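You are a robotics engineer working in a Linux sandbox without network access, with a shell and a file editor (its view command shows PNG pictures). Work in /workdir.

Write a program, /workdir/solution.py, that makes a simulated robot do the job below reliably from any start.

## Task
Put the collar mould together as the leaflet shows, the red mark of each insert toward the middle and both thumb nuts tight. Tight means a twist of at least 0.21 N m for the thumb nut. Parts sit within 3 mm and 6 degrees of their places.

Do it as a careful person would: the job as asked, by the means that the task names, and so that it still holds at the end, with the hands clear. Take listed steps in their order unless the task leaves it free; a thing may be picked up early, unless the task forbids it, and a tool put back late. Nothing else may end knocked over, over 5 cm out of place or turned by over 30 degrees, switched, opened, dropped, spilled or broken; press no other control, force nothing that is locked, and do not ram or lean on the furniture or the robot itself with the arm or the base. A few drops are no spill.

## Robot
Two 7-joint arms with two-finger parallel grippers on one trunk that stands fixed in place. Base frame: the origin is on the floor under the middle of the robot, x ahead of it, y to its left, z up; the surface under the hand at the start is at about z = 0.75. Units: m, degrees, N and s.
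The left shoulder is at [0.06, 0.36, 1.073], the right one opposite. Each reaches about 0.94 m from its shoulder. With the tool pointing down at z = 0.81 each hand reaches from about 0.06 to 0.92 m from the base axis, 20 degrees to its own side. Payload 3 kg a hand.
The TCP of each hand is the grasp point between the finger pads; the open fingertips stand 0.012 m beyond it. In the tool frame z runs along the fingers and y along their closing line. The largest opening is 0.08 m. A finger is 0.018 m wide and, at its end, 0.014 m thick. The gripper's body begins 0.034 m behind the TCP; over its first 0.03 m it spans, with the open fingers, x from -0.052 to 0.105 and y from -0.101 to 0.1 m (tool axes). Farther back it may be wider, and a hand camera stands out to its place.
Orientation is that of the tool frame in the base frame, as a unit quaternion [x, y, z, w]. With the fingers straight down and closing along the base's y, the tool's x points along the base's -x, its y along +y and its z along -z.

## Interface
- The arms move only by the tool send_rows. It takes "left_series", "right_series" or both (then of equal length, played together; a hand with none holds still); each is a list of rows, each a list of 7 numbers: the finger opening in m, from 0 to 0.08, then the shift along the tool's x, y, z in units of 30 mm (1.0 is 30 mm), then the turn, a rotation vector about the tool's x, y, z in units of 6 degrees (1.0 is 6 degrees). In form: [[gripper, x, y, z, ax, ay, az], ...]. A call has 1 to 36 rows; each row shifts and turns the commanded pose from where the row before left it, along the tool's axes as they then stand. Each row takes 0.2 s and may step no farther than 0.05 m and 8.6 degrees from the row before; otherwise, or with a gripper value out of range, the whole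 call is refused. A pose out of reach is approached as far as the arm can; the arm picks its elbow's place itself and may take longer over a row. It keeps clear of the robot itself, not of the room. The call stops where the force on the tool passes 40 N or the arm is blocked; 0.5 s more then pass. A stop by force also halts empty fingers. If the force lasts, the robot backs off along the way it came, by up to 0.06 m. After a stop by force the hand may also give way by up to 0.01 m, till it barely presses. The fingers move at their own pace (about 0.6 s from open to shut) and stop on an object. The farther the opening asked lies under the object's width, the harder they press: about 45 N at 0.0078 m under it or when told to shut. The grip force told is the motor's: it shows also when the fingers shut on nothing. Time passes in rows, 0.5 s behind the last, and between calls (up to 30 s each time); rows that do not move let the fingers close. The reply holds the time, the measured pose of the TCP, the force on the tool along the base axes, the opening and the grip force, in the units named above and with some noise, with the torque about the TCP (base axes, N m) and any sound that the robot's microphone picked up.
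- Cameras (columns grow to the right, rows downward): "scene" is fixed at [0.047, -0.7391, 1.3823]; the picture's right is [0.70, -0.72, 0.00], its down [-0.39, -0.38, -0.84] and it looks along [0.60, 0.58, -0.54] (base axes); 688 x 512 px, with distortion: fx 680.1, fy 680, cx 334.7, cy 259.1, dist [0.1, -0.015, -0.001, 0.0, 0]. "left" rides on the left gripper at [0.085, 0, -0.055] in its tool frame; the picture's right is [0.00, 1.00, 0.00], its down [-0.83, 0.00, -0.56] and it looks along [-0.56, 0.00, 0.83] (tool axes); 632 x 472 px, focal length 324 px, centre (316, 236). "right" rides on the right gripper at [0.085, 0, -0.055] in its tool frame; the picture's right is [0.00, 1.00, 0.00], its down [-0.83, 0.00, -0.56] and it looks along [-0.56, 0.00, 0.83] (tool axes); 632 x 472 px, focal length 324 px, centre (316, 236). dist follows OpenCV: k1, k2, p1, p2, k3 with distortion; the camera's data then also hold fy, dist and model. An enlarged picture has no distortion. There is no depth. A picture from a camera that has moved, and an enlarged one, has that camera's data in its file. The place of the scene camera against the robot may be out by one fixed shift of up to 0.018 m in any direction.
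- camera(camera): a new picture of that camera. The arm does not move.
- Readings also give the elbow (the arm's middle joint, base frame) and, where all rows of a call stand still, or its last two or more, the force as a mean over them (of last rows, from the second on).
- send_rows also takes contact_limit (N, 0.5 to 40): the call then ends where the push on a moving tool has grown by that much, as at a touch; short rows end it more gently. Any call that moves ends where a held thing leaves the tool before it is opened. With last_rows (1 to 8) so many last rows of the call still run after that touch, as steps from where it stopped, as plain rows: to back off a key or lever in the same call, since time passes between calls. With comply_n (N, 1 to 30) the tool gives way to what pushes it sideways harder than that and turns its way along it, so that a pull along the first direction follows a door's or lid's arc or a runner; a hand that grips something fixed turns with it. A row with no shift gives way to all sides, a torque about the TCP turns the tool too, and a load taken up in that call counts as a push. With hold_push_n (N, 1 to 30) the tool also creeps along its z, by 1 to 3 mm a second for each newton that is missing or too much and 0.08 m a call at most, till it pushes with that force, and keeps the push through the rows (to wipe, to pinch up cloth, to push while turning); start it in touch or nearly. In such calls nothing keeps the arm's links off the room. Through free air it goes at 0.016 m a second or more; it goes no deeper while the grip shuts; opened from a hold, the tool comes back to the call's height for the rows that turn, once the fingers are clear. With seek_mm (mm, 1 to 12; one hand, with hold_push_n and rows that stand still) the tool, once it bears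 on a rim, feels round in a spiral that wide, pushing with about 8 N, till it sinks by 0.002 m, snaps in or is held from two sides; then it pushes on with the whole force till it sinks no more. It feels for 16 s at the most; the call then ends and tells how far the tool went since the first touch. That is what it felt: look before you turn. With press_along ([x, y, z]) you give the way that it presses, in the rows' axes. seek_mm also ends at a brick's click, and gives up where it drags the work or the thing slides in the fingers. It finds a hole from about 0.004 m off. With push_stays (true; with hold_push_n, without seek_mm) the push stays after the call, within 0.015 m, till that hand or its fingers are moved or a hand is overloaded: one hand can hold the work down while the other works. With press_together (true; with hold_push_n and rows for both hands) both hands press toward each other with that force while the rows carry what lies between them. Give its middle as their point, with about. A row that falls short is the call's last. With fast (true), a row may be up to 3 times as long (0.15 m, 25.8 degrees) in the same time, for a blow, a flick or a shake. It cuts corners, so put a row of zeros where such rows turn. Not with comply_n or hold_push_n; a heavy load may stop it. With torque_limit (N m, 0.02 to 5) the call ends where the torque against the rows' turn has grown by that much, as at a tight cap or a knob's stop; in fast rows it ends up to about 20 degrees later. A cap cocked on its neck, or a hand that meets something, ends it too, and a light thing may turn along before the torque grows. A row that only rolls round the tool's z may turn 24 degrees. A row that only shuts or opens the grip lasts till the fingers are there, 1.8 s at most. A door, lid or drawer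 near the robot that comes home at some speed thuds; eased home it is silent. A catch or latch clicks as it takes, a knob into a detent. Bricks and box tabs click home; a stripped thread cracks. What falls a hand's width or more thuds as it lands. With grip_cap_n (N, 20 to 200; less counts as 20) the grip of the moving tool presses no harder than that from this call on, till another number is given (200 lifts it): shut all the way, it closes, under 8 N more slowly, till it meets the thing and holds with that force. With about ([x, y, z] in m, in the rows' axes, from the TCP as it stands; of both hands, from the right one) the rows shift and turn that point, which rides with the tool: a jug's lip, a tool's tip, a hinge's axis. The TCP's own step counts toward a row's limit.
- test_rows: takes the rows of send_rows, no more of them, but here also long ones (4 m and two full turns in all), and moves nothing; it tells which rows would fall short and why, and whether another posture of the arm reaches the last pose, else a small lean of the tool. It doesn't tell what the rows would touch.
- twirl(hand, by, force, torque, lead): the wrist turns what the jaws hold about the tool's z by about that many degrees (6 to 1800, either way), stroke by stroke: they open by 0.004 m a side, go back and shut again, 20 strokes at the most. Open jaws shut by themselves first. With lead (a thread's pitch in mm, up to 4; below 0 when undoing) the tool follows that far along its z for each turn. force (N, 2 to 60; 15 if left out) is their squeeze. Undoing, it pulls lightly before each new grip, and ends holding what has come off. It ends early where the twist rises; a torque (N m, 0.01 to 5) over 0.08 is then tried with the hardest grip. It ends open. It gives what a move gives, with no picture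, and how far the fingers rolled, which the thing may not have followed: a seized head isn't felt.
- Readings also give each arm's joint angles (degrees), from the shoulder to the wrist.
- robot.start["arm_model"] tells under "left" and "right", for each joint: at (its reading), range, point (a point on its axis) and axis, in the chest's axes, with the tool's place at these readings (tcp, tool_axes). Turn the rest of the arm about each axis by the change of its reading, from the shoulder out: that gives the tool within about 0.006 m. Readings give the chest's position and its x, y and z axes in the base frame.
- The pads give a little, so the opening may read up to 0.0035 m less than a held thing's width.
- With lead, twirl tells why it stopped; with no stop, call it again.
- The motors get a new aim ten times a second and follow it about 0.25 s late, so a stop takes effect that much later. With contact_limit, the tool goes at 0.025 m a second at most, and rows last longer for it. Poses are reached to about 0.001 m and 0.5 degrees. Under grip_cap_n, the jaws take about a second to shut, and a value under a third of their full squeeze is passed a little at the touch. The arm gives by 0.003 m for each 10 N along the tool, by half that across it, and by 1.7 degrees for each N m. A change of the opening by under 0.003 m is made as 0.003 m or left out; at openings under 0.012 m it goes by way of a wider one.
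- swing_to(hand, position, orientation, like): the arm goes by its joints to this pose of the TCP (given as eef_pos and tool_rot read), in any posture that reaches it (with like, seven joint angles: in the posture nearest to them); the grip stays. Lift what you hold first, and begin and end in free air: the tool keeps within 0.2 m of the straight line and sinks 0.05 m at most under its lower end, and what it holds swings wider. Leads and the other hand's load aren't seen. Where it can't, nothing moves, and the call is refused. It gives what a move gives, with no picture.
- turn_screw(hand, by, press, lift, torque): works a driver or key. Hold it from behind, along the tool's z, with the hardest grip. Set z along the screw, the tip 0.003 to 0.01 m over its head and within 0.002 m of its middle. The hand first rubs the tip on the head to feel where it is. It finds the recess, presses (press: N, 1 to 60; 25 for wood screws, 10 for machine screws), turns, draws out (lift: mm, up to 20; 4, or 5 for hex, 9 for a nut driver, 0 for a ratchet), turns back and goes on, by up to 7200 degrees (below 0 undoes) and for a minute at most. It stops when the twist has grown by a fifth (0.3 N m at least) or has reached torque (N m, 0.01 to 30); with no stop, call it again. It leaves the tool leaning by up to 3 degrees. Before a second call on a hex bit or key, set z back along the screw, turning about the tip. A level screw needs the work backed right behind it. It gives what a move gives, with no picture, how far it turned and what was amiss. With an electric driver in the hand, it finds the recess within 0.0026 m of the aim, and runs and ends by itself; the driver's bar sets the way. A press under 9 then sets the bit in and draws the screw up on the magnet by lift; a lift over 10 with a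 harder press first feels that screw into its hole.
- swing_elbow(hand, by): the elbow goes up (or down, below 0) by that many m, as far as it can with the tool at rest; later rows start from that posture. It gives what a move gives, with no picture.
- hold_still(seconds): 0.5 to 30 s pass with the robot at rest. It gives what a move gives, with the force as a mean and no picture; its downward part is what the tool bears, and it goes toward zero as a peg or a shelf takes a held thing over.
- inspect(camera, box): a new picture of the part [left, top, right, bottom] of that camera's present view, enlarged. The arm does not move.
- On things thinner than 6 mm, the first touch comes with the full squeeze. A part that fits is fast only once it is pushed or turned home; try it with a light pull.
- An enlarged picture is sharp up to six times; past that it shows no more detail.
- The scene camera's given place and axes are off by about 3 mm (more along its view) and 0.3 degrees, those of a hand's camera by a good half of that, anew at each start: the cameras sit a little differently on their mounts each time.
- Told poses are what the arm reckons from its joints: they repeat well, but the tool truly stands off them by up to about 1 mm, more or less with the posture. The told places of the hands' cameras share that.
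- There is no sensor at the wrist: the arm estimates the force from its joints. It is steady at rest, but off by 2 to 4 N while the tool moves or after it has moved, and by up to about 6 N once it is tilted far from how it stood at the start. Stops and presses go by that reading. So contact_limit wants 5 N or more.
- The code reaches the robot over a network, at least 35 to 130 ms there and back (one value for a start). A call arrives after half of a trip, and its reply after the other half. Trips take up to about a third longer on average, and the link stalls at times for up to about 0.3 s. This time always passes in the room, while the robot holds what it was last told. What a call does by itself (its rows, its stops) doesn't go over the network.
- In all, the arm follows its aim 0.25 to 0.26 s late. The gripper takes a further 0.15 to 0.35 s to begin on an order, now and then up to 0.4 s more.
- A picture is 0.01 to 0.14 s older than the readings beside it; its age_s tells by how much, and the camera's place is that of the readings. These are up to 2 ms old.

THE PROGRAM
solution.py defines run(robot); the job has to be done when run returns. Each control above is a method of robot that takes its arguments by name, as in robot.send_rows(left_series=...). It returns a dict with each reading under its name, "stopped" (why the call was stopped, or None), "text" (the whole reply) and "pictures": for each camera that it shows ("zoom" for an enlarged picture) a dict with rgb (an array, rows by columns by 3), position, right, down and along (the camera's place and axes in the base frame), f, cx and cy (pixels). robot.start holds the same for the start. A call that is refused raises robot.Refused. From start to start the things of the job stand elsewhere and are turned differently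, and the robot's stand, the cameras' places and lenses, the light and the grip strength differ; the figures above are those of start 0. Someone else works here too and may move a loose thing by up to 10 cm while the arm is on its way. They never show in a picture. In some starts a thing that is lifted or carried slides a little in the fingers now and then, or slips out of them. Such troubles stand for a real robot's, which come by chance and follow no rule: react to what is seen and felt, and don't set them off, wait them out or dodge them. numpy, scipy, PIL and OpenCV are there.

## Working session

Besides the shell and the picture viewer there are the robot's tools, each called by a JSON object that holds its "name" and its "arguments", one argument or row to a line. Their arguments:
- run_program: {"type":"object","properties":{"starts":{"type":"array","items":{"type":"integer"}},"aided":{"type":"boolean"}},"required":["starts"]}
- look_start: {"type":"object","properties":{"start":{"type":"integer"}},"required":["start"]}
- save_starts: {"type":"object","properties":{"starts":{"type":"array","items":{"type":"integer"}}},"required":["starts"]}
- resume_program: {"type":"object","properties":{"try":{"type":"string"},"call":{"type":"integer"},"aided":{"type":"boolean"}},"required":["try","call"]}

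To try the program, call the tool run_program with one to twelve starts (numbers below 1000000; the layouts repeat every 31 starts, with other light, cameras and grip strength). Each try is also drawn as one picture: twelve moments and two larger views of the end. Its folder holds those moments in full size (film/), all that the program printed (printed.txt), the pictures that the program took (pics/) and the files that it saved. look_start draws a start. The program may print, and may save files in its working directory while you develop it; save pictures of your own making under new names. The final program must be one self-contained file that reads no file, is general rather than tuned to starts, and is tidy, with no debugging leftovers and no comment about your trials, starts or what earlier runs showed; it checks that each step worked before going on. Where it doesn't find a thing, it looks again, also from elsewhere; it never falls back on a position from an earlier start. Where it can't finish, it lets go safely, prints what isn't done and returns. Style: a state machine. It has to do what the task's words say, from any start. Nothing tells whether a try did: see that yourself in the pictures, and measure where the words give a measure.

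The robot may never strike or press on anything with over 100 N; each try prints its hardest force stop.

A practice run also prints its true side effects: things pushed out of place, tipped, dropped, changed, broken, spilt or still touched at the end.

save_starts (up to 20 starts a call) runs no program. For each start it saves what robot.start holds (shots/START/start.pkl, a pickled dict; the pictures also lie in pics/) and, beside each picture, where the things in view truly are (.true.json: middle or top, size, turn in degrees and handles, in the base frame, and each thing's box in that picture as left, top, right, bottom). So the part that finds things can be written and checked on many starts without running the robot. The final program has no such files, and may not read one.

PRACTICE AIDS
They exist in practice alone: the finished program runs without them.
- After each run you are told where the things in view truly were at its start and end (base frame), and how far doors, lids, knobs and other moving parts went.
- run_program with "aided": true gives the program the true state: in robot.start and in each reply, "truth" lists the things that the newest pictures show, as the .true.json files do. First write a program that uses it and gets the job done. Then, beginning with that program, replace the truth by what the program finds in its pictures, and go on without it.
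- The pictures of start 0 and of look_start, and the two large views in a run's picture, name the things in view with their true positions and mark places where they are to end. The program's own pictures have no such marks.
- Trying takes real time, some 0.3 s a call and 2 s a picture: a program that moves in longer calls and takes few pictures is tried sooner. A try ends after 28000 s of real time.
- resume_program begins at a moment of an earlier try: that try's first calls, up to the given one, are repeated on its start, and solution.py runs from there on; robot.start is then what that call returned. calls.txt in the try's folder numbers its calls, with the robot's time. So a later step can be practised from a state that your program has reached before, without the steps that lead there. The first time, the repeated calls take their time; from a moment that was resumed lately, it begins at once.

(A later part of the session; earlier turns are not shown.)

```bash
cd /workdir && cat src/d_view.py src/e_search.py
```

```text
# ---------------------------------------------------------------- pictures

def sample(image, pixels):
    """Reads an image between its pixels; zero beyond its border."""
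    flat = np.clip(np.nan_to_num(pixels, nan=-9), -9, 9999).astype(np.float32).reshape(-1, 2)
    count = len(flat)
    flat = np.vstack([flat, np.zeros((1000 - count % 1000, 2), np.float32)]).reshape(-1, 1000, 2)
    values = cv2.remap(image, flat, None, cv2.INTER_LINEAR).reshape(-1, *image.shape[2:])
    return values[:count].reshape(*pixels.shape[:-1], *image.shape[2:])


class View:
    """A picture from a hand camera, with what the hand hides of it."""

    def __init__(self, picture, tool, opening, mount=None):
        self.rgb = np.asarray(picture["rgb"])[..., :3].astype(np.float32)
        self.size = np.array(self.rgb.shape[1::-1])
        self.focal = picture["f"]
        self.middle = np.array([picture["cx"], picture["cy"]]) - 0.5
        self.tool, self.opening = tool, opening
        self.cover = Shape().add(fingers(opening), tool, edges=False)
        axes = Rotation.from_matrix(np.column_stack([picture["right"], picture["down"], picture["along"]]))
        told = frame(np.array(picture["position"]) * 1000 - TABLE_ORIGIN, axes.as_matrix())
        self.remount(inverse(tool) @ told if mount is None else mount)
        tone = cv2.GaussianBlur(np.log(self.rgb + 20), (0, 0), 0.9)
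        self.slope_u = cv2.Sobel(tone, -1, 1, 0, scale=1 / 8)
        self.slope_v = cv2.Sobel(tone, -1, 0, 1, scale=1 / 8)
        self.grain = max(0.002, float(np.median(np.linalg.norm(self.slope_u[::4, ::4], axis=2))))

    def remount(self, mount):
        self.mount = mount
        self.camera = self.tool @ mount
        self.eye = self.camera[:3, 3]

    @cached_property
    def tints(self):
        """For each tint, the pixels that have it, judged against the colour of the table."""
        tone = np.log(cv2.GaussianBlur(self.rgb, (0, 0), 0.8) + 6)
        low, high = np.percentile(tone[..., 1], (55, 90))
        tone -= np.median(tone[(tone[..., 1] >= low) & (tone[..., 1] <= high)], 0)
        light, red, blue = tone[..., 1], tone[..., 0] - tone[..., 1], tone[..., 2] - tone[..., 1]
        grey = (np.abs(red) < 0.3) & (np.abs(blue) < 0.3)
        return {"brass": (blue < -0.38) & (red < -0.65 * blue), "blue": blue - red > 0.45, "steel": grey,
                "copper": (red > 0.22) & (red > -0.65 * blue) & (blue < -0.08), "black": grey & (light < -0.75)}

    def project(self, points):
        local = (points - self.eye) @ self.camera[:3, :3]
        depth = np.where(local[..., 2:] > 5, local[..., 2:], np.nan)
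        return np.nan_to_num(self.middle + self.focal * local[..., :2] / depth, nan=-1e4)

    def on_level(self, pixels, z):
        """Where the rays through these pixels meet the level z."""
        flat = (np.asarray(pixels, float) - self.middle) / self.focal
        rays = np.concatenate([flat, np.ones_like(flat[..., :1])], -1) @ self.camera[:3, :3].T
        return self.eye + rays * (z - self.eye[2]) / np.minimum(rays[..., 2:], -1e-3)

    def inside(self, pixels, margin=3):
        return np.all((pixels > margin) & (pixels < self.size - 1 - margin), -1)

    def pixel_size(self, point):
        return np.linalg.norm(point - self.eye) / self.focal

    def mask(self, shape, pose=np.eye(4), grown=0):
        """The pixels that a shape covers."""
        image = np.zeros(self.rgb.shape[:2], np.uint8)
        for corners, _ in shape.solids:
            pixels = self.project(apply(pose, corners))
            pixels = pixels[pixels[:, 0] > -1e4]
            if len(pixels) > 2:
                cv2.fillConvexPoly(image, cv2.convexHull(np.clip(pixels, -9e3, 9e3).astype(np.int32)), 1)
        return cv2.dilate(image, np.ones((2 * grown + 1, 2 * grown + 1), np.uint8)) > 0

    def edges(self, shape, pose, covered=True):
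        """The shape's visible edge points in the world, with their pixels and picture normals."""
        points, tangents = shape.seen_from(apply(inverse(pose), self.eye))
        points, tangents = apply(pose, points), tangents @ pose[:3, :3].T
        pixels = self.project(points)
        keep = self.inside(pixels)
        if covered:
            keep[keep] = ~self.cover.hides(points[keep], self.eye, 1.0)
        points, pixels = points[keep], pixels[keep]
        along = unit(self.project(points + 0.2 * tangents[keep]) - pixels)
        return points, pixels, along[:, ::-1] * [-1, 1]

    def edginess(self, pixels, normals):
        """How clearly an edge with that normal passes through each pixel (0 to 1), and its strength."""
        du, dv = sample(self.slope_u, pixels), sample(self.slope_v, pixels)
        nu, nv = normals[..., :1], normals[..., 1:]
        across = ((du * nu + dv * nv) ** 2).sum(-1)
        along = ((du * nv - dv * nu) ** 2).sum(-1)
        clear = np.maximum(across - 3 * along, 0) / (across + along + (3.5 * self.grain) ** 2)
        return clear, np.sqrt(across)

    def edge_layers(self, count):
        """For that many directions of the normal, how clearly an edge passes close to each pixel."""
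        energy = (self.slope_u ** 2 + self.slope_v ** 2).sum(2)
        for nu, nv in ring(1.0, sides=2 * count)[:count].astype(np.float32):
            across = ((self.slope_u * nu + self.slope_v * nv) ** 2).sum(2)
            yield cv2.dilate(np.maximum(4 * across - 3 * energy, 0) / (energy + (3.5 * self.grain) ** 2), None)

    def nearest_edges(self, pixels, normals, reach):
        """For each pixel, the offset along its normal to the likeliest edge, and how clear that is."""
        steps = np.arange(-np.ceil(reach) - 1, np.ceil(reach) + 1.1, 0.5)
        clear, strength = self.edginess(pixels[:, None] + steps[:, None] * normals[:, None], normals[:, None])
        before, here, after = strength[:, :-2], strength[:, 1:-1], strength[:, 2:]
        merit = clear[:, 1:-1] * here ** 0.3 * ((here >= before) & (here > after))
        best = np.argmax(merit * np.exp(-(steps[1:-1] / reach) ** 2), 1)
        rows = np.arange(len(pixels))
        before, here, after = before[rows, best], here[rows, best], after[rows, best]
        fine = 0.25 * (before - after) / np.minimum(before - 2 * here + after, -1e-9)
        return steps[best + 1] + np.clip(fine, -0.25, 0.25), clear[rows, best + 1] * (merit[rows, best] > 0)


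def fit(views, shape, pose, leeway, reach=2.0, axes=np.eye(3), covered=True):
    """Lays a shape's edges on those of the pictures.

    leeway tells how far the pose may shift along and turn about the axes. Returns the pose and
    the share of the visible edges that were found.
    """
    leeway = np.array(leeway, float) + 1e-6
    change, start, found = np.zeros(6), pose, []
    for share in (1.0, 1.0, 0.7, 0.5, 0.35, 0.25, 0.2, 0.2):
        system, side, found = np.diag(1 / leeway ** 2), -change / leeway ** 2, []
        for view in views:
            points, pixels, normals = view.edges(shape, pose, covered)
            if len(points) < 6:
                continue
            size = view.pixel_size(points.mean(0))
            window = max(1.5, share * reach / size, 0.6 / size)
            offsets, clear = view.nearest_edges(pixels, normals, window)
            slope = np.stack([((view.project(points + 0.1 * axis) - pixels) * normals).sum(1) * 10
                              for axis in np.eye(3)], 1)
            jacobian = np.hstack([slope @ axes, np.radians(np.cross(points - pose[:3, 3], slope)) @ axes])
            weight = clear / (1 + (offsets / (0.5 * window)) ** 2) ** 2 / (4 * max(1.0, 0.4 / size) ** 2)
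            system += jacobian.T @ (jacobian * weight[:, None])
            side += jacobian.T @ (weight * offsets)
            found.append((clear > 0.3) & (np.abs(offsets) < max(1.0, 0.7 / size)))
        change += np.linalg.solve(system, side)
        pose = frame(start[:3, 3] + axes @ change[:3], turn(axes @ change[3:]) @ start[:3, :3])
    found = np.concatenate(found) if found else np.zeros(0)
    return pose, float(found.sum() / max(len(found), 30))


def shifted_best(view, shape, poses, shifts, covered=True, sharp=False):
    """The best of many shifts of these poses, by the edges that each one meets; if sharp, shading does not count."""
    best, best_merit = poses[0], -1.0
    for pose in poses:
        points, _, normals = view.edges(shape, pose, covered)
        if len(points) < 6:
            continue
        every = max(1, len(points) // 150)
        pixels, normals = view.project(points[::every] + shifts[:, None]), normals[::every]
        merit, strength = view.edginess(pixels, normals)
        if sharp:
            step = 0.6 * normals / view.pixel_size(points[0])
            beside = np.minimum(view.edginess(pixels + step, normals)[1], view.edginess(pixels - step, normals)[1])
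            merit *= np.clip(1 - beside / (strength + 1e-9), 0, 1)
        merit = merit.mean(1)
        if merit.max() > best_merit:
            best, best_merit = at(*shifts[merit.argmax()]) @ pose, merit.max()
    return best


def turned(pose, vectors):
    """A pose turned about its origin by each of these rotation vectors."""
    return [frame(pose[:3, 3], turn(vector) @ pose[:3, :3]) for vector in vectors]


def grid(extent, step):
    line = np.arange(-int(extent / step), int(extent / step) + 1) * step
    return np.array([(x, y, 0.0) for x in line for y in line])


def find_mount(views):
    """The camera's true pose in the tool's frame, from where the open fingers show in its pictures."""
    mounts = []
    for view in views:
        shape = Shape().add(fingers(view.opening), at(*-view.mount[:3, 3]))
        shape.solids = []
        told = view.tool @ at(*view.mount[:3, 3])
        sight = unit(view.tool[:3, 3] - view.eye)
        shifts = np.vstack([grid(7, 0.6) @ view.camera[:3, :3].T + depth * sight for depth in range(-10, 11)])
        pose = shifted_best(view, shape, [told], shifts, covered=False)
        pose, found = fit([view], shape, pose, (3, 3, 3, 0.15, 0.15, 0.15), 1.5, view.tool[:3, :3], covered=False)
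        if found > 0.55:
            mounts.append(at(*view.mount[:3, 3]) @ inverse(pose) @ view.camera)
    if not mounts:
        return None
    rotation = Rotation.from_matrix([mount[:3, :3] for mount in mounts]).mean().as_matrix()
    return frame(np.median([mount[:3, 3] for mount in mounts], 0), rotation)


def toward_mark(views, pose):
    """An insert's pose, turned so that its x points to the red mark, and how plain that mark is."""
    patch = np.array([(radius, y, 25.7) for radius in (19.5, 21, 22.5) for y in (-1, 0, 1)])
    redness = np.zeros(6)
    for corner in range(6):
        points, tones = apply(pose @ at(yaw=60 * corner), patch), []
        for view in views:
            pixels = view.project(points)
            seen = view.inside(pixels) & ~view.cover.hides(points, view.eye, 1.0)
            tones += list(np.log(sample(view.rgb, pixels[seen]) + 6) @ [1, -1, 0])
        redness[corner] = np.percentile(tones, 70) if tones else np.nan
    redness = np.nan_to_num(redness, nan=np.nanmin(np.append(redness, 1)))
    second, first = np.argsort(redness)[-2:]
    return pose @ at(yaw=60 * first), redness[first] - redness[second]


# ---------------------------------------------------------------- finding things

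def cells_between(low, high, size):
    xs, ys = (np.arange(a, b, size) for a, b in zip(low, high))
    return np.stack(np.meshgrid(xs, ys, [0.0], indexing="ij"), -1)[:, :, 0]


CELL = 2.5
CORNER = np.array([150.0, -700.0])
CELLS = cells_between(CORNER, (1100, 700), CELL)


class Search:
    """Looks for things, cell by cell, in pictures taken from high above the table."""

    def __init__(self, views, cells=CELLS):
        self.views, self.cells = views, cells
        self.cell = span(cells[0, 0], cells[0, 1])
        self.free = [~view.mask(view.cover, grown=5) for view in views]
        self.things = []

    def peaks(self, values, count, apart):
        """The highest cells of a map, with their values."""
        values = values.copy()
        for _ in range(count):
            cell = np.unravel_index(values.argmax(), values.shape)
            yield cell, values[cell]
            values[np.linalg.norm(self.cells - self.cells[cell], axis=2) < max(20, apart)] = 0

    def note(self, thing):
        self.things.append(thing)
        for view, free in zip(self.views, self.free):
            covered = view.mask(thing.shape, thing.pose, grown=2)
            free &= ~(covered & ~view.tints["black"] if thing.kind is BLOCK else covered)

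    def chart(self, kind, levels):
        """These levels from above: the direction of their edges in two layers, and the kind's tint in a third."""
        total, seen = 0.0, 0.0
        for (view, free), z in itertools.product(zip(self.views, self.free), levels):
            pixels = view.project(self.cells + UP * z)
            layers = sample(np.dstack([view.rgb, view.tints[kind.tint]]).astype(np.float32), pixels)
            valid = sample(free.astype(np.float32), pixels) > 0.9
            tone = np.log(layers[..., :3] + 20)
            dx, dy = cv2.Sobel(tone, -1, 0, 1, scale=1 / 8), cv2.Sobel(tone, -1, 1, 0, scale=1 / 8)
            energy = (dx * dx + dy * dy).sum(2) + 0.04 ** 2
            edges = np.dstack([(dx * dx - dy * dy).sum(2), (2 * dx * dy).sum(2)]) / energy[..., None]
            edges *= cv2.erode(valid.astype(np.float32), np.ones((3, 3)))[..., None]
            total, seen = total + np.dstack([edges, (layers[..., 3] - 0.5) * valid]), seen + valid
        return (total / np.maximum(seen, len(levels))[..., None]).astype(np.float32)

    def likeness(self, kind):
        """For each cell, how well the kind's top face matches there, and at which yaw."""
        radius = np.linalg.norm(kind.face, axis=1).max()
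        small = radius < 10
        half = int(radius / self.cell) + (6 if small else 2)
        levels = (5, 20, 36) if kind is GUIDE_PIN else (kind.top,)
        chart = np.pad(self.chart(kind, levels), ((half, half), (half, half), (0, 0)))
        on_top = np.abs(kind.shape.points[:, 2] - kind.top) < 0.5
        yaws = [0] if small or not kind.period else np.arange(0, kind.period, 500 / (half * self.cell))
        maps = []
        for yaw in yaws:
            pattern = np.zeros((2 * half + 1, 2 * half + 1, 3), np.float32)
            face = np.zeros(pattern.shape[:2], np.uint8)
            outline = apply(at(yaw=yaw), lifted(kind.face, 0))[:, 1::-1] / self.cell + half
            cv2.fillConvexPoly(face, np.round(outline).astype(np.int32), 1)
            if small:
                around = 1 - cv2.dilate(face, np.ones((7, 7), np.uint8))
                pattern[..., 2] = face / face.sum() - around / around.sum()
            else:
                pattern[..., 2] = face / face.sum() * (0.1 if kind.tint == "steel" else 0.6)
                cells = np.round(apply(at(yaw=yaw), kind.shape.points[on_top]) / self.cell).astype(int) + half
                x, y, _ = apply(at(yaw=yaw), kind.shape.tangents[on_top]).T
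                normals = np.column_stack([y * y - x * x, -2 * x * y, 0 * x])
                np.add.at(pattern, (cells[:, 0], cells[:, 1]), normals / len(x))
            maps.append(cv2.matchTemplate(chart, pattern, cv2.TM_CCORR))
        return np.max(maps, 0), np.array(yaws)[np.argmax(maps, 0)]

    def tinted(self, kind, pose):
        """The share of the top face that has the kind's tint."""
        points = apply(pose, lifted(np.vstack([kind.face * share for share in (0.6, 0.75, 0.9)]), kind.top))
        hits = [sample(np.dstack([view.tints[kind.tint] & free, free]).astype(np.float32), view.project(points))
                for view, free in zip(self.views, self.free)]
        tinted, seen = np.vstack(hits).sum(0)
        return tinted / max(seen, len(points) / 2)

    def settle(self, kind, shape, guess):
        """Fits a shape near a guess. Returns the pose and the share of its edges found."""
        shape = among(shape, guess, self.things)
        view = max(self.views, key=lambda v: len(v.edges(shape, guess)[0]) / v.pixel_size(guess[:3, 3]))
        if kind is LEAFLET:
            guesses = [guess @ at(*PRINTED_BUSH, 0, yaw) @ at(*np.negative(PRINTED_BUSH)) for yaw in range(-24, 25, 3)]
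            guess = max(guesses, key=lambda pose: view.edginess(*view.edges(shape, pose)[1:])[0].sum())
        pose = shifted_best(view, shape, turned(guess, small_turns(kind, 1)), grid(2 if kind is CORE_PIN else 5, 1))
        pose, share = fit(self.views, shape, pose, resting(kind), 3)
        pose = at(*pose[:2, 3], guess[2, 3], yaw_of(pose))
        return toward_mark(self.views, pose)[0] if kind is INSERT else pose, share

    def guesses(self, kind, count):
        if kind is CORE_PIN:
            for block, side, x in itertools.product(of_kind(self.things, BLOCK), (-1, 1), CORE_HOLES):
                yield block.pose @ at(side * x, 0, 4), 0.5
            return
        likeness, yaws = self.likeness(kind)
        offset = at(yaw=-90) @ at(*np.negative(PRINTED_BUSH)) if kind is LEAFLET else np.eye(4)
        for cell, value in self.peaks(likeness, count + (6 if kind is LEAFLET else 3), np.ptp(kind.face[:, 1])):
            if value > 0.3:
                yield at(*self.cells[cell], yaws[cell]) @ offset, value

    def leads(self, kind, floor, where):
        """Points among these cells at which a part may lie anyhow on that floor, each with its likeness."""
        level = floor + min(kind.width / 2, kind.top * 0.7)

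        def matching(face, period):
            outline = replace(kind, shape=Shape().loop(face, level, 1), face=face, top=level, period=period)
            return self.likeness(outline)[0]

        if kind in PINS:
            short, endless = (matching(rectangle(length, kind.width - 5), 180) for length in (38, 100))
            likeness = 1.5 * (short - endless)
        else:
            likeness = matching(kind.face, 180) if kind is PLATE else matching(ring(0.47 * kind.width), 0)
        peaks = self.peaks(likeness * where, 4, kind.width)
        return [(value, self.cells[cell] + UP * level) for cell, value in peaks if value > 0.15]

    def find(self, kind, count, shape, earlier=(), phantoms=()):
        """Finds up to that many upright things of a kind, trying their earlier poses too."""
        found = []
        for guess, likeness in [*self.guesses(kind, count), *((pose, 0.5) for pose in earlier)] if count else ():
            if kind is BASE and earlier and guess[:3, 0] @ earlier[0][:3, 0] < 0:
                guess = guess @ at(yaw=180)
            pose, share = self.settle(kind, shape, guess)
            if any(span(phantom.place, pose[:3, 3]) < 25 for phantom in of_kind(phantoms, kind)):
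                continue
            if share > kind.doubt and (kind in (LEAFLET, CORE_PIN) or self.tinted(kind, pose) > 0.6):
                found.append((share + likeness, Thing(kind, pose, shape)))
        for _, thing in sorted(found, key=lambda entry: -entry[0]):
            same = of_kind(self.things, kind)
            if len(same) < count and all(span(thing.place, other.place) > kind.width for other in same):
                self.note(thing)


def resting(kind):
    """How far a fit may shift and turn a thing that stands on the table."""
    return 2, 2, 0.6, 0.1, 0.1, 3 if kind.period else 0


def small_turns(kind, count):
    """Turns about the vertical that move a thing's rim by a few millimetres each."""
    step = 150 / np.linalg.norm(kind.face, axis=1).max()
    return [UP * step * k for k in range(-count, count + 1)] if kind.period and kind is not LEAFLET else [UP * 0]


def leads(views, things, room, kind):
    """Likely points for a part that no longer stands upright on the table, each with its likeness."""
    cells = cells_between(room[0] - 90, room[1] + 90, 1.25)
    heights = Relief(things).height(cells, 1)
    table, tops = Search(views, cells), Search(views, cells)
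    for thing in things:
        table.note(thing)
    found = table.leads(kind, 0, True)
    for floor in FLOORS[1:]:
        where = np.abs(heights - floor) < 1.5
        found += tops.leads(kind, floor, where) if where.any() else []
    return found


def locate(views, thing, others):
    """The pose of a thing that is about where it was, and the share of its edges found."""
    kind, shape = thing.kind, among(thing.shape, thing.pose, others)
    if not thing.toppled:
        pose = shifted_best(views[0], shape, turned(thing.pose, small_turns(kind, 2)), grid(7, 0.7))
        return fit(views, shape, pose, resting(kind) if tilt_of(thing.pose) < 1 else (2, 2, 1, 1, 1, 3), 2)
    poses = [at(*thing.middle, yaw) @ at(*-thing.middle) @ thing.pose for yaw in np.arange(-6, 7, 1.5)]
    pose = shifted_best(views[-1], shape, poses, grid(6, 0.3), sharp=kind in PINS)
    return fit(views, shape, pose, (1, 1, 0.5, 1, 1, 2), 0.8 if kind in PINS else 1.5)


def attitudes(kind, leaning):
    """Groups of rotations in which a part can rest on a flat floor or, if leaning, against something."""
    if kind is PLATE:
        slopes = itertools.product((0, 8, -8, 16, -16), (0, 15, -15, 30, -30, 45, -45)) if leaning else [(0, 0)]
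        return [[turn(UP * yaw) @ turn([0, pitch, 0]) @ turn([roll, 0, 0]) for yaw in np.arange(0, 180, 2.5)]
                for pitch, roll in slopes]
    groups = []
    for tilt in range(0, kind.tilts[-1] + 1, 15) if leaning else kind.tilts:
        count = max(1, round(np.sin(np.radians(tilt)) * (48 if kind in PINS else 30)))
        groups.append([turn(UP * 360 * step / count) @ turn([0, tilt, 0]) @ turn(UP * spin)
                       for step in range(count) for spin in range(0, kind.period or 1, 10)])
    return groups


def rough_poses(view, kind, point, floors, radius):
    """The poses near a point at which a part's edges and tint meet a picture best, by attitude and by floor."""
    reach, pad, options = int(radius / view.pixel_size(point) / 2), 200, []
    layers = np.array([*view.edge_layers(12), view.tints[kind.tint]], np.float32)[:, ::2, ::2]
    windows = np.lib.stride_tricks.sliding_window_view(np.pad(layers, ((0, 0), (pad, pad), (pad, pad))),
                                                       (2 * reach + 1,) * 2, (1, 2))
    middle = view.project(point)
    for group in attitudes(kind, floors[-1] > 0):
        best = {}
        for rotation in group:
            pose = frame(point - rotation @ kind.middle, rotation)
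            _, pixels, normals = view.edges(kind.shape, pose, covered=False)
            every = len(pixels) // 70 + 1
            layer = np.round(np.arctan2(normals[::every, 1], normals[::every, 0]) * 12 / np.pi).astype(int) % 12
            offsets = np.vstack([pixels[::every] - middle, 0.8 * (pixels[::2 * every] - middle)])
            layer = np.append(layer, np.full(len(offsets) - len(layer), 12))
            for floor in floors if len(layer) > 20 else ():
                level = floor + apply(grounded(kind, rotation), kind.middle)[2]
                scale = (view.eye[2] - point[2]) / (view.eye[2] - level)
                u, v = np.clip(np.round((middle + scale * offsets) / 2).astype(int) + pad - reach,
                               0, np.array(windows.shape[2:0:-1]) - 1).T
                merits = windows[layer, v, u].mean(0)
                if merits.max() > best.get(floor, [0])[0]:
                    shift = 2 * (np.array(np.unravel_index(merits.argmax(), merits.shape))[::-1] - reach)
                    place = view.on_level(middle + shift, level)
                    best[floor] = merits.max(), frame(place - rotation @ kind.middle, rotation)
        options += best.values()
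    return [pose for _, pose in sorted(options, key=lambda option: -option[0])[:20]]


def fitted_poses(views, kind, point, others):
    """Poses in which a part may lie near a point, each with the share of its edges found."""
    radius, reach = (60, 16) if kind is PLATE else (25, 3)
    heights = np.minimum(Relief(others).height(point + grid(radius + 10, CELL), 0), FLOORS[-1])
    floors = [floor for floor in PERCHES if heights.min() - 15 < floor <= heights.max() + reach * heights.any()]
    slack = 4 * (floors[-1] > 0)
    for pose in rough_poses(views[0], kind, point, floors, radius):
        shape, sight = among(kind.shape, pose, others), unit(apply(pose, kind.middle) - views[0].eye)
        pose = shifted_best(views[-1], shape, [pose], np.arange(-slack, slack + 1)[:, None] * sight)
        leeway = (2, 2, 0.6 + slack / 3, 2 + slack, 2 + slack, 6)
        yield fit(views, shape, fit(views, shape, pose, leeway, 3)[0], leeway, 2)


def locate_part(views, kind, point, others):
    """The pose of a part that lies anyhow near a point, from pictures taken at two places; None if there is none."""
    relief, best, best_merit = Relief(others), None, 0.0
    for pose, share in fitted_poses(views, kind, point, others):
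        middle, foot = apply(pose, kind.middle), apply(pose, kind.shape.corners())[:, 2].min()
        borne = -4 < foot < relief.height(apply(pose, kind.shape.points), 1).max() + 4
        if share < 0.45 or not borne or middle[2] < relief.height(middle, 0) - 8:
            continue
        overlap = np.mean([tint_overlap(view, kind, pose, others) for view in (views[0], views[-1])])
        merit = share + overlap / 2 + 0.04 * (settled(kind, pose) is not pose)
        if overlap > 0.5 and merit > best_merit:
            best, best_merit = pose, merit
    return best


def tint_overlap(view, kind, pose, others):
    """How well a part at this pose covers the pixels around it that have its tint and belong to nothing else."""
    tinted, own = view.tints[kind.tint], view.mask(kind.shape, pose)
    known = np.any([view.mask(other.shape, other.pose, 1) for other in others], 0)
    stray = tinted & ~known & view.mask(kind.shape, pose, 14) & (kind.tint != "steel")
    return (own & tinted).sum() / max(1, (own | stray).sum())


def locate_held(views, kind, hold):
    """The pose, in the tool's frame, of a thing between the fingers, or None if it cannot be made out."""
    tool = views[0].tool
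    axes, leeway = tool[:3, :3], np.array([2, 0.4, 1, 0.7, 3, 1.0 if kind.period else 0])
    best, best_share = fit(views, kind.shape, tool @ hold, leeway, 3, axes)
    if best_share < 0.7:
        shifts = grid(16, 1)[:, [0, 2, 1]] @ axes.T
        turns = [axes[:, 1] * angle for angle in range(-30, 31, 2 if kind is PLATE else 5)]
        turns += small_turns(kind, 4) if kind is INSERT else []
        pose = shifted_best(views[-1], kind.shape, turned(tool @ hold, turns), shifts)
        for _ in range(3):
            pose, share = fit(views, kind.shape, pose, leeway * (3, 1, 6, 1, 2, 3), 2, axes)
        if share > best_share + 0.06:
            best, best_share = pose, share
    return inverse(tool) @ best if best_share > 0.7 * kind.doubt + 0.05 else None
```

```bash
cd /workdir && cat src/f_room.py src/g_plan.py
```

```text
# ---------------------------------------------------------------- reach and clearance

SHOULDERS = {"left": np.array([60.0, 360.0, 323.0]), "right": np.array([60.0, -360.0, 323.0])}
FINGERTIP = 12.0
PITCHES = np.array([0, 10, -10, 20, -20, 29, -29, 37, -37, -44])


def tool_at(position, yaw=0.0, pitch=0.0):
    """A tool pose with the fingers down; a pitch above 0 points them away from the camera's side."""
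    return frame(position, turn(UP * yaw) @ turn([0, -pitch, 0]) @ np.diag([-1.0, 1.0, -1.0]))


def wrist_middle(side, positions):
    """The tool's yaw at these positions when the last joint is in the middle of its range."""
    out = positions - SHOULDERS[side]
    return np.degrees(np.arctan2(out[..., 1], out[..., 0])) + (-45 if side == "left" else 45)


def strain(side, tools):
    """How near each tool pose is to the arm's limits: 0 at ease, infinite beyond them."""
    positions, axes = tools[..., :3, 3], tools[..., :3, 2]
    cost = 0.0
    for lift in (0, 50):
        out = positions + UP * lift - 207 * axes - SHOULDERS[side]
        along = (out * axes).sum(-1)
        stretch = np.hypot(np.sqrt((out * out).sum(-1) - along ** 2) - 88, along)
        cost += np.where((stretch > 711) | (stretch < 275), np.inf, (np.maximum(np.abs(stretch - 500) - 170, 0) / 32) ** 2)
    yaws = np.degrees(np.arctan2(-tools[..., 0, 1], tools[..., 1, 1]))
    twist = np.abs(wrap(yaws - wrist_middle(side, positions)))
    return cost + np.where(twist > 155, np.inf, np.maximum(twist - 115, 0) / 30 + twist / 1000)


@lru_cache(None)
def hand_outline(opening):
    """Points on the fingers and points on the gripper's body, in the tool's frame."""
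    rows = ((0, FINGERTIP), (7, FINGERTIP), (14, FINGERTIP), (14, 0), (21, -14), (28, -26))
    tips = [(x, side * (opening / 2 + y), z) for x in (-9, 0, 9) for side in (-1, 1) for y, z in rows]
    body = [(x * share, y, z) for x, z in ((24, -35), (32, -70), (32, -102)) for share in (-1, 0, 1)
            for y in np.linspace(-102, 102, 13)]
    body += [(-52, y, -46) for y in range(-60, 61, 15)]
    camera = [(x, y, z) for x, z in ((45, -65), (62, -50), (78, -34), (95, -38), (106, -55)) for y in (-18, 0, 18)]
    wrist = [(x, y, z) for x, y in ring(52, sides=12) for z in (-120, -180, -250)]
    return np.array(tips), np.array(body + camera + wrist, float)


class Relief:
    """The height of the things on the table, cell by cell, widened by several margins."""

    def __init__(self, things):
        height = np.zeros(CELLS.shape[:2], np.float32)
        for thing in things:
            for corners, planes in thing.shape.solids:
                cells = np.round((apply(thing.pose, corners)[:, 1::-1] - CORNER[::-1]) / CELL).astype(np.int32)
                under = cv2.fillConvexPoly(np.zeros(height.shape, np.uint8), cv2.convexHull(cells), 1) > 0
                roofs = planes @ inverse(thing.pose)
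                roofs = roofs[roofs[:, 2] > 0.1]
                tops = (-(CELLS[under] @ roofs[:, :3].T + roofs[:, 3]) / roofs[:, 2]).min(1)
                height[under] = np.maximum(height[under], tops)
        self.maps = {cells: cv2.dilate(height, cv2.getStructuringElement(cv2.MORPH_ELLIPSE, (2 * cells + 1,) * 2))
                     for cells in (0, 1, 3, 8)}

    def height(self, points, margin):
        cells = np.clip(np.round((points[..., :2] - CORNER) / CELL).astype(int), 0, np.array(CELLS.shape[:2]) - 1)
        return self.maps[margin][cells[..., 0], cells[..., 1]]

    def lift(self, tools, points, margin):
        """How far each tool pose has to rise for these points of the tool to be clear."""
        points = np.einsum("nij,kj->nki", tools[:, :3, :3], points) + tools[:, None, :3, 3]
        return (self.height(points, margin) - points[..., 2]).max(1)

    def crowding(self, tools, opening, margin=1):
        """How near the open hand comes to things at each pose: 0 if clear, infinite if it touches."""
        tips, body = hand_outline(round(opening))
        touches = (self.lift(tools, tips, margin) > 0.5) | (self.lift(tools, body, 3) > -1)
        return np.where(touches, np.inf, 0.5 * (self.lift(tools, tips, 3) > 0.5) + (self.lift(tools, body, 8) > -6))

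    def headroom(self, tools, opening, load):
        """How far each tool pose has to rise for the hand and the points of its load to travel freely."""
        tips, body = hand_outline(round(opening))
        low = np.vstack([tips, load])
        over_pins = PIN_HEIGHT - (tools[:, 2, :3] @ low.T).min(1) - tools[:, 2, 3]
        return np.max([self.lift(tools, low, 8), self.lift(tools, body, 3), over_pins], 0) + 12


# ---------------------------------------------------------------- planning

GYRATION = 110.0        # radius at which the table's friction acts on the base
STEEPEST = 52.0         # pitch of the tool
WALL = 480.0            # y up to which there is room beside the table's left end, at the least
PIN_DROP = 7.0          # by which a pin that is held aslant is left to slide into its hole
SPINS = np.array([at(yaw=yaw) for yaw in range(0, 360, 15)])


@dataclass
class Leg:
    """One carry: a hand takes a thing that lies at start and brings it to a goal."""
    cost: float
    side: str
    thing: Thing
    start: np.ndarray
    grasp: np.ndarray
    goal: np.ndarray
    width: float
    seat: Seat = None
    back: bool = False      # the thing only returns to where it was taken


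@dataclass
class Pull:
    """A move of the base, which is too heavy to lift: where on its axis it is held, and the poses that it passes."""
    handle: float
    way: np.ndarray


def best_first(legs):
    return sorted((leg for leg in legs if np.isfinite(leg.cost)), key=lambda leg: leg.cost)


def opening_for(kind, width):
    return width + {PLATE: 19, INSERT: 16}.get(kind, 12)


def relay_cost(kind):
    return {CORE_PIN: 14, PLATE: 9, GUIDE_PIN: 5}.get(kind, 3.5)


@lru_cache(None)
def grasps(kind):
    """Tool poses in the frame of an upright thing, by yaw and by pitch, and what each one costs."""
    yaws = np.arange(0, 360, {PLATE: 180, BASE: 90}.get(kind, 15))
    pitches = PITCHES[:{PLATE: 5, BASE: 7}.get(kind)]
    tools = []
    for yaw, pitch in itertools.product(yaws, pitches):
        short = heading(yaw) * np.sign(pitch) * kind.width / 4 * (abs(pitch) > 35)
        raised = min(abs(pitch) / 8, 3) if kind in (PLATE, BASE) else 0
        tools.append(tool_at(UP * (kind.hold - 2 + raised) - short, yaw, pitch) @ at(z=-2))
    skew = np.abs(wrap(yaws, 60)) / 8 * (kind is INSERT)
    return np.reshape(tools, (len(yaws), len(pitches), 4, 4)), skew[:, None] + np.abs(pitches) / 16


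def overhang(tool, direction):
    """How far the fingertips reach from the grasp point against a direction."""
    return 9 * abs(tool[:3, 0] @ direction) - FINGERTIP * (tool[:3, 2] @ direction)


def clear_grasps(kind, pose, options, relief, margin):
    """Grasps raised till the fingertips are clear, as far as the pads then still meet the part's axis."""
    axis = apply(pose, np.linspace(kind.sunk + 1, kind.top - 1, 12)[:, None] * UP)
    for tool, cost in options:
        width = width_at(kind, inverse(pose) @ tool)
        tips = hand_outline(round(opening_for(kind, width)))[0]
        tool = at(z=max(0, relief.lift(tool[None], tips, margin)[0] + 1)) @ tool
        x, _, z = apply(inverse(tool), axis).T
        if ((np.abs(x) < 8.5) & (np.abs(z - 2) < 7.5)).any():
            yield tool, width, cost


def slanting_grasps(kind, pose):
    """Tool poses that take a toppled part across its axis so that it can be turned upright, and what each costs."""
    capsized, axis = tilt_of(pose) > 155, pose[:3, 2]
    yaws = bearing(pose) + np.arange(0, 360, 60 if capsized else 180)
    for yaw, pitch in itertools.product(yaws, (-50, 27) if capsized else (-50, -44, -37, -29, -20, 10, 20, 29, 40)):
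        tool = tool_at(pose[:3, 3], yaw, pitch)
        along = kind.top if capsized else kind.sunk + 1 + overhang(tool, axis)
        yield at(*along * axis) @ tool, 0


def shifting_grasps(kind, pose):
    """Tool poses that take a toppled part from above, also where it lies against something, and what each costs."""
    lying, capsized = abs(tilt_of(pose) - 90) < 12, tilt_of(pose) > 155
    yaws = range(0, 360, 30 if capsized else 90 if lying else 180)
    stations = (0, 7, 14) if kind in PINS else (0, kind.top / 4)
    for yaw, pitch, station, aside in itertools.product(yaws, (0, 12, -12, 29, -29), stations, (0, 7, -7)):
        by_ends = lying and yaw % 180 > 0
        point = apply(pose, kind.middle + UP * station) + aside * heading(bearing(pose) + yaw)
        if not (by_ends and station):
            yield tool_at(point, bearing(pose) + yaw, pitch), by_ends + abs(pitch) / 16 + abs(aside) / 7 + station / 14


def width_at(kind, hold):
    """The width of a part between the fingers; hold is the tool's pose in the part's frame."""
    return np.ptp(kind.shape.corners() @ hold[:3, 1])


@lru_cache(None)
def rim_of(kind):
    """Points on the outline of a thing, at its foot and at its top."""
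    outline = kind.face if kind.period else ring(kind.width / 2, sides=8)
    outline = rectangle(426, 195) + [0, 97] if kind is LEAFLET else outline
    return Shape().loop(outline, 0, 16).loop(outline, kind.top, 16).points


class Planner:
    """Chooses hands, grasps and places among the things as they are known now."""

    def __init__(self, things, room, shunned=()):
        self.things, self.room, self.shunned = things, room, shunned
        self.base = of_kind(things, BASE)[0]

    def without(self, thing):
        return Relief([other for other in self.things if other is not thing])

    def standing(self, side, tools, costs, opening, relief, margin=1):
        """These costs, and on top what it costs this hand to stand at each tool pose."""
        costs = costs + strain(side, tools)
        for tool in (tool for hand, tool in self.shunned if hand == side):
            near = np.linalg.norm(tools[..., :3, 3] - tool[:3, 3], axis=-1) < 20
            costs += 6 * near * (np.linalg.norm(tools[..., :3, :3] - tool[:3, :3], axis=(-1, -2)) < 0.42)
        leftmost = (tools[..., 1, :3] @ hand_outline(0)[1].T).max(-1) + tools[..., 1, 3]
        costs[leftmost > max(WALL, self.room[1, 1] + 115)] = np.inf
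        reached = np.isfinite(costs)
        costs[reached] += relief.crowding(tools[reached], opening, margin)
        return costs

    def grasp_costs(self, side, kind, pose, relief, seated=False):
        """What it costs this hand to stand at each grasp of an upright thing at that pose."""
        tools, costs = grasps(kind)
        if seated and kind is INSERT:
            costs = np.where(np.arange(len(costs))[:, None] % 12, np.inf, costs)
        return self.standing(side, pose @ tools, costs, opening_for(kind, kind.width), relief)

    def legs(self, thing, start, goal, relief, seat=None):
        """All single carries from an upright pose to a goal. Only an insert's mark fixes the goal's yaw."""
        kind, legs = thing.kind, []
        for side in SHOULDERS:
            here = self.grasp_costs(side, kind, start, relief)
            if not np.isfinite(here).any():
                continue
            there = self.grasp_costs(side, kind, goal, relief, seat is not None)
            count = len(here)
            for shift in (0,) if kind in (INSERT, BASE) else range(count):
                spun = goal @ at(yaw=shift * 360 / count)
                costs = here + np.roll(there, -shift, 0) + abs(wrap(yaw_of(spun) - yaw_of(start))) / 400
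                best = np.unravel_index(costs.argmin(), costs.shape)
                legs.append(Leg(costs[best], side, thing, start, start @ grasps(kind)[0][best], spun, kind.width, seat))
        return best_first(legs)

    def spots(self, thing, relief, toward, avoid=None):
        """Free places on the table for a thing, those on its way first."""
        (near, right), (far, left) = self.room
        places = np.array([(x, y, 0.0) for x in np.arange(near, far, 15) for y in np.arange(right, left, 20)])
        detour = np.linalg.norm(places - thing.place, axis=1) + 1.2 * np.linalg.norm(places - toward, axis=1)
        places, poses = places[np.argsort(detour)], []
        for yaw in {INSERT: range(0, 360, 45), PLATE: range(0, 180, 30)}.get(thing.kind, (0,)):
            points = places[:, None] + apply(at(yaw=yaw), np.vstack([rim_of(thing.kind), rim_of(thing.kind) / 3]))
            free = ((points[..., :2] >= self.room[0]) & (points[..., :2] <= self.room[1])).all((1, 2))
            for heights in (relief, avoid or relief):
                free &= heights.height(points, 8).max(1) == 0
            poses += [(index, yaw) for index in np.flatnonzero(free)]
        return [at(*places[index], yaw) for index, yaw in sorted(poses)]

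    def relay(self, thing, seat, base_pose, future, avoid=None):
        """Carries to a free place from which one more carry takes the thing to its seat."""
        relief, target, legs = self.without(thing), base_pose @ seat.offset, []
        if not any(np.isfinite(self.grasp_costs(side, thing.kind, thing.pose, relief)).any() for side in SHOULDERS):
            return legs
        for spot in self.spots(thing, relief, target[:3, 3], avoid):
            onward = self.legs(thing, spot, target, future, seat)[:1]
            for leg in self.legs(thing, thing.pose, spot, relief)[:1] if onward else ():
                leg.cost += onward[0].cost + relay_cost(thing.kind) + len(legs) / 60
                legs.append(leg)
            if len(legs) >= 60:
                break
        return legs

    def goals_for(self, thing, hold, seat, spots):
        """Where a toppled part can go from a slanting grasp: groups of poses, each with its fee and its seat."""
        kind, capsized, groups = thing.kind, tilt_of(thing.pose) > 155, []
        if not capsized and kind is not INSERT:
            groups.append((self.base.pose @ seat.offset @ at(z=PIN_DROP * (kind in PINS)) @ SPINS, 0, seat))
        for lean in (-103, 103) if capsized else {0, kind.lean, -kind.lean}:
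            rest = at(z=2 * capsized) @ grounded(kind, turn(hold[:3, 1] * lean))
            groups.append((spots @ rest, relay_cost(kind) + abs(lean) / 20, None))
        return [group for group in groups if tilt_of(group[0][0] @ hold) > 180 - STEEPEST]

    def righting(self, thing, seat):
        """The carries that bring a toppled part to its seat, onto its foot or to where it can be turned upright."""
        kind, relief, legs = thing.kind, self.without(thing), []
        spots = self.spots(thing, relief, (self.base.pose @ seat.offset)[:3, 3])
        spots = (np.array(spots[::len(spots) // 50 + 1])[:, None] @ SPINS[::2]).reshape(-1, 4, 4)
        flips = (np.eye(4), END_FOR_END) if kind in PINS else (np.eye(4),)

        def uprightings(pose, around):
            for start, side in itertools.product(pose @ flips, SHOULDERS):
                for grasp, width, _ in clear_grasps(kind, start, slanting_grasps(kind, start), around, 1):
                    hold = inverse(start) @ grasp
                    for goals, fee, goal_seat in self.goals_for(thing, hold, seat, spots):
                        fees = fee + np.linspace(0, 1, len(goals))
                        costs = self.standing(side, goals @ hold, fees, opening_for(kind, width), relief)
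                        yield Leg(costs.min(), side, thing, start, grasp, goals[costs.argmin()], width, goal_seat)

        for leg in uprightings(thing.pose, relief):
            leg.cost += self.standing(leg.side, leg.grasp[None], 0, opening_for(kind, leg.width), relief)[0]
            legs.append(leg)
        rest = at_rest(kind, min(kind.tilts[1:], key=lambda tilt: abs(tilt - tilt_of(thing.pose))))
        afterwards = np.full(len(spots), 15.0 if span(thing.middle, self.base.place) < 140 else np.inf)
        for leg in best_first(uprightings(rest, Relief([]))):
            costs = self.standing(leg.side, spots @ leg.grasp, leg.cost, opening_for(kind, leg.width) + 16, relief)
            afterwards = np.minimum(afterwards, costs)
        for flip, side in itertools.product(flips, SHOULDERS):
            start = thing.pose @ flip
            goals = spots @ grounded(kind, turn(-UP * bearing(thing.pose)) @ start[:3, :3])
            for grasp, width, cost in clear_grasps(kind, start, shifting_grasps(kind, start), relief, 0):
                opening = opening_for(kind, width)
                here = self.standing(side, grasp[None], cost + 5, opening, relief, 0)[0]
                costs = self.standing(side, goals @ inverse(start) @ grasp, here + afterwards, opening, relief)
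                legs.append(Leg(costs.min(), side, thing, start, grasp, goals[costs.argmin()], width))
        return legs

    def toward_seat(self, seat):
        """The carries that bring a part to this seat or nearer to it, the best first. One on the mould goes first."""
        legs, parts, mould = [], of_kind(self.things, seat.kind), Relief([self.base])
        for thing in [part for part in parts if mould.height(part.middle, 3)] or parts:
            if thing.toppled and thing.kind is not PLATE:
                legs += self.righting(thing, seat)
                continue
            relief = self.without(thing)
            direct = self.legs(thing, thing.pose, self.base.pose @ seat.offset, relief, seat)
            easy = direct and direct[0].cost < 4
            legs += direct + ([] if easy else self.relay(thing, seat, self.base.pose, relief))
        return best_first(legs)

    def pulls(self, handle):
        """For many straight pulls at a handle on its axis, the poses that the base passes as it trails behind."""
        start, shares, ways = self.base.pose @ at(handle), np.linspace(0, 1, 7), []
        for shift in grid(210, 15):
            lag = wrap(yaw_of(start) + 180 * (handle < 0) - np.degrees(np.arctan2(shift[1], shift[0])))
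            fading = np.exp(-shares * np.linalg.norm(shift) * abs(handle) / (STUD ** 2 + GYRATION ** 2))
            turns = 2 * np.degrees(np.arctan(np.tan(np.radians(lag / 2)) * fading)) - lag
            if not handle or abs(lag) < 110:
                ways.append([at(*share * shift) @ start @ at(yaw=yaw) @ at(-handle) for share, yaw in zip(shares, turns)])
        return np.array(ways)

    def blocking(self, ways):
        """The other things and, for each way of the base, which of them stand in it."""
        others = [thing for thing in self.things if thing is not self.base]
        ways = np.linalg.inv(ways)
        blocked = np.zeros((len(ways), len(others)), bool)
        for column, thing in enumerate(others):
            points = apply(thing.pose, rim_of(thing.kind))
            local = ways[..., :2, :3] @ points.T + ways[..., :2, 3:]
            gaps = (np.abs(local) - [[120], [48]]).max(-2).min(-1)
            blocked[:, column] = gaps.min(1) < np.minimum(11, gaps[:, 0] - 1)
        return others, blocked

    def filling(self, kind, seats, goals):
        """What it costs to fill these seats of one kind, for each pose of the base."""
        tools, costs = (table[:, :5] for table in grasps(kind))
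        alone, parts = Relief([self.base]), of_kind(self.things, kind)
        seats = seats[:len(parts)]
        picks = np.array([[self.grasp_costs(side, kind, part.pose, self.without(part)) for side in SHOULDERS] for part in parts])
        table = np.zeros((len(seats), len(parts), len(goals)))
        for row, seat in enumerate(seats):
            there = (self.base.pose @ seat.offset @ tools).reshape(-1, 4, 4)
            crowding = alone.crowding(there, opening_for(kind, kind.width))
            own = costs + crowding.reshape(costs.shape)
            if kind is INSERT:
                own[np.arange(len(own)) % 12 > 0] = np.inf
            places = np.stack([own + strain(side, goals[:, None, None] @ (seat.offset @ tools)) for side in SHOULDERS], 1)
            for column, pick in enumerate(picks):
                paired = pick[..., :5] + (places if kind is INSERT else places.min(2, keepdims=True))
                relayed = min(pick.min(), 20) + places.min((1, 2, 3)) + relay_cost(kind)
                table[row, column] = np.minimum(np.minimum(paired.min((1, 2, 3)), relayed), 60)
            if kind is NUT:
                table[row] += np.minimum(2 * places[..., 0].min((1, 2)), 60)
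        orders = itertools.permutations(range(len(parts)), len(seats))
        return np.min([table[np.arange(len(seats)), list(order)].sum(0) for order in orders], 0)

    def base_costs(self, seats, handle, ways):
        """What each pull costs, together with the work that it leaves the hands."""
        goals = ways[:, -1]
        tools, costs = grasps(BASE)
        ends = ways[:, [0, -1], None, None] @ (at(handle) @ tools)
        costs = np.min([(costs + strain(side, ends).sum(1)).min((1, 2)) for side in SHOULDERS], 0)
        distance = np.linalg.norm((goals - self.base.pose) @ [handle, 0, 0, 1], axis=1)
        costs = np.where(distance > 1, costs / 2 + distance / 80 + 2 + (handle != 0), 0)
        others, blocked = self.blocking(ways)
        fees = [relay_cost(thing.kind) if thing.kind in (INSERT, NUT, BUSH, GUIDE_PIN) and not thing.toppled else np.inf
                for thing in others]
        costs += np.where(blocked, fees, 0).sum(1)
        corners = goals[:, :2, :3] @ lifted(BASE.face, 0).T + goals[:, :2, 3:]
        costs[((corners < self.room[0, :, None] - 3) | (corners > self.room[1, :, None] + 3)).any((1, 2))] = np.inf
        free = np.isfinite(costs)
        for kind in {seat.kind for seat in seats} & {thing.kind for thing in others} if free.any() else ():
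            costs[free] += self.filling(kind, [seat for seat in seats if seat.kind is kind], goals[free])
        for leaflet, seat in itertools.product(of_kind(self.things, LEAFLET), seats):
            x, y, _ = apply(inverse(leaflet.pose), (goals @ seat.offset)[:, :3, 3]).T
            gap = np.hypot(np.maximum(np.abs(x) - 213, 0), np.maximum(-y, 0))
            costs += np.where(gap < 54, 30, np.maximum(70 - gap, 0) / 40)
        return costs

    def best_pull(self, seats):
        """The pull that brings the base to where the hands can fill these seats; None if it stands well."""
        options = []
        for handle in (0, -STUD, STUD):
            ways = self.pulls(handle)
            costs = self.base_costs(seats, handle, ways)
            options.append((costs.min(), Pull(handle, ways[costs.argmin()])))
        cost, pull = min(options, key=lambda option: option[0])
        return pull if np.isfinite(cost) and not np.allclose(pull.way[0], pull.way[-1]) else None

    def toward_pull(self, pull, seats):
        """The carries that clear the base's way or, once that is clear, the pull itself."""
        others, blocked = self.blocking(pull.way[None])
        goal = pull.way[-1]
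        if not blocked.any():
            handle = at(pull.handle)
            legs = self.legs(self.base, self.base.pose @ handle, goal @ handle, self.without(self.base))
            return [replace(leg, start=self.base.pose, goal=goal) for leg in legs]
        thing = others[blocked[0].argmax()]
        way = [Thing(BASE, pose, self.base.shape) for pose in pull.way]
        future = Relief([other for other in others if other is not thing] + way[-1:])
        return best_first(leg for seat in of_kind(seats, thing.kind) if not thing.toppled
                          for leg in self.relay(thing, seat, goal, future, Relief(way)))
```

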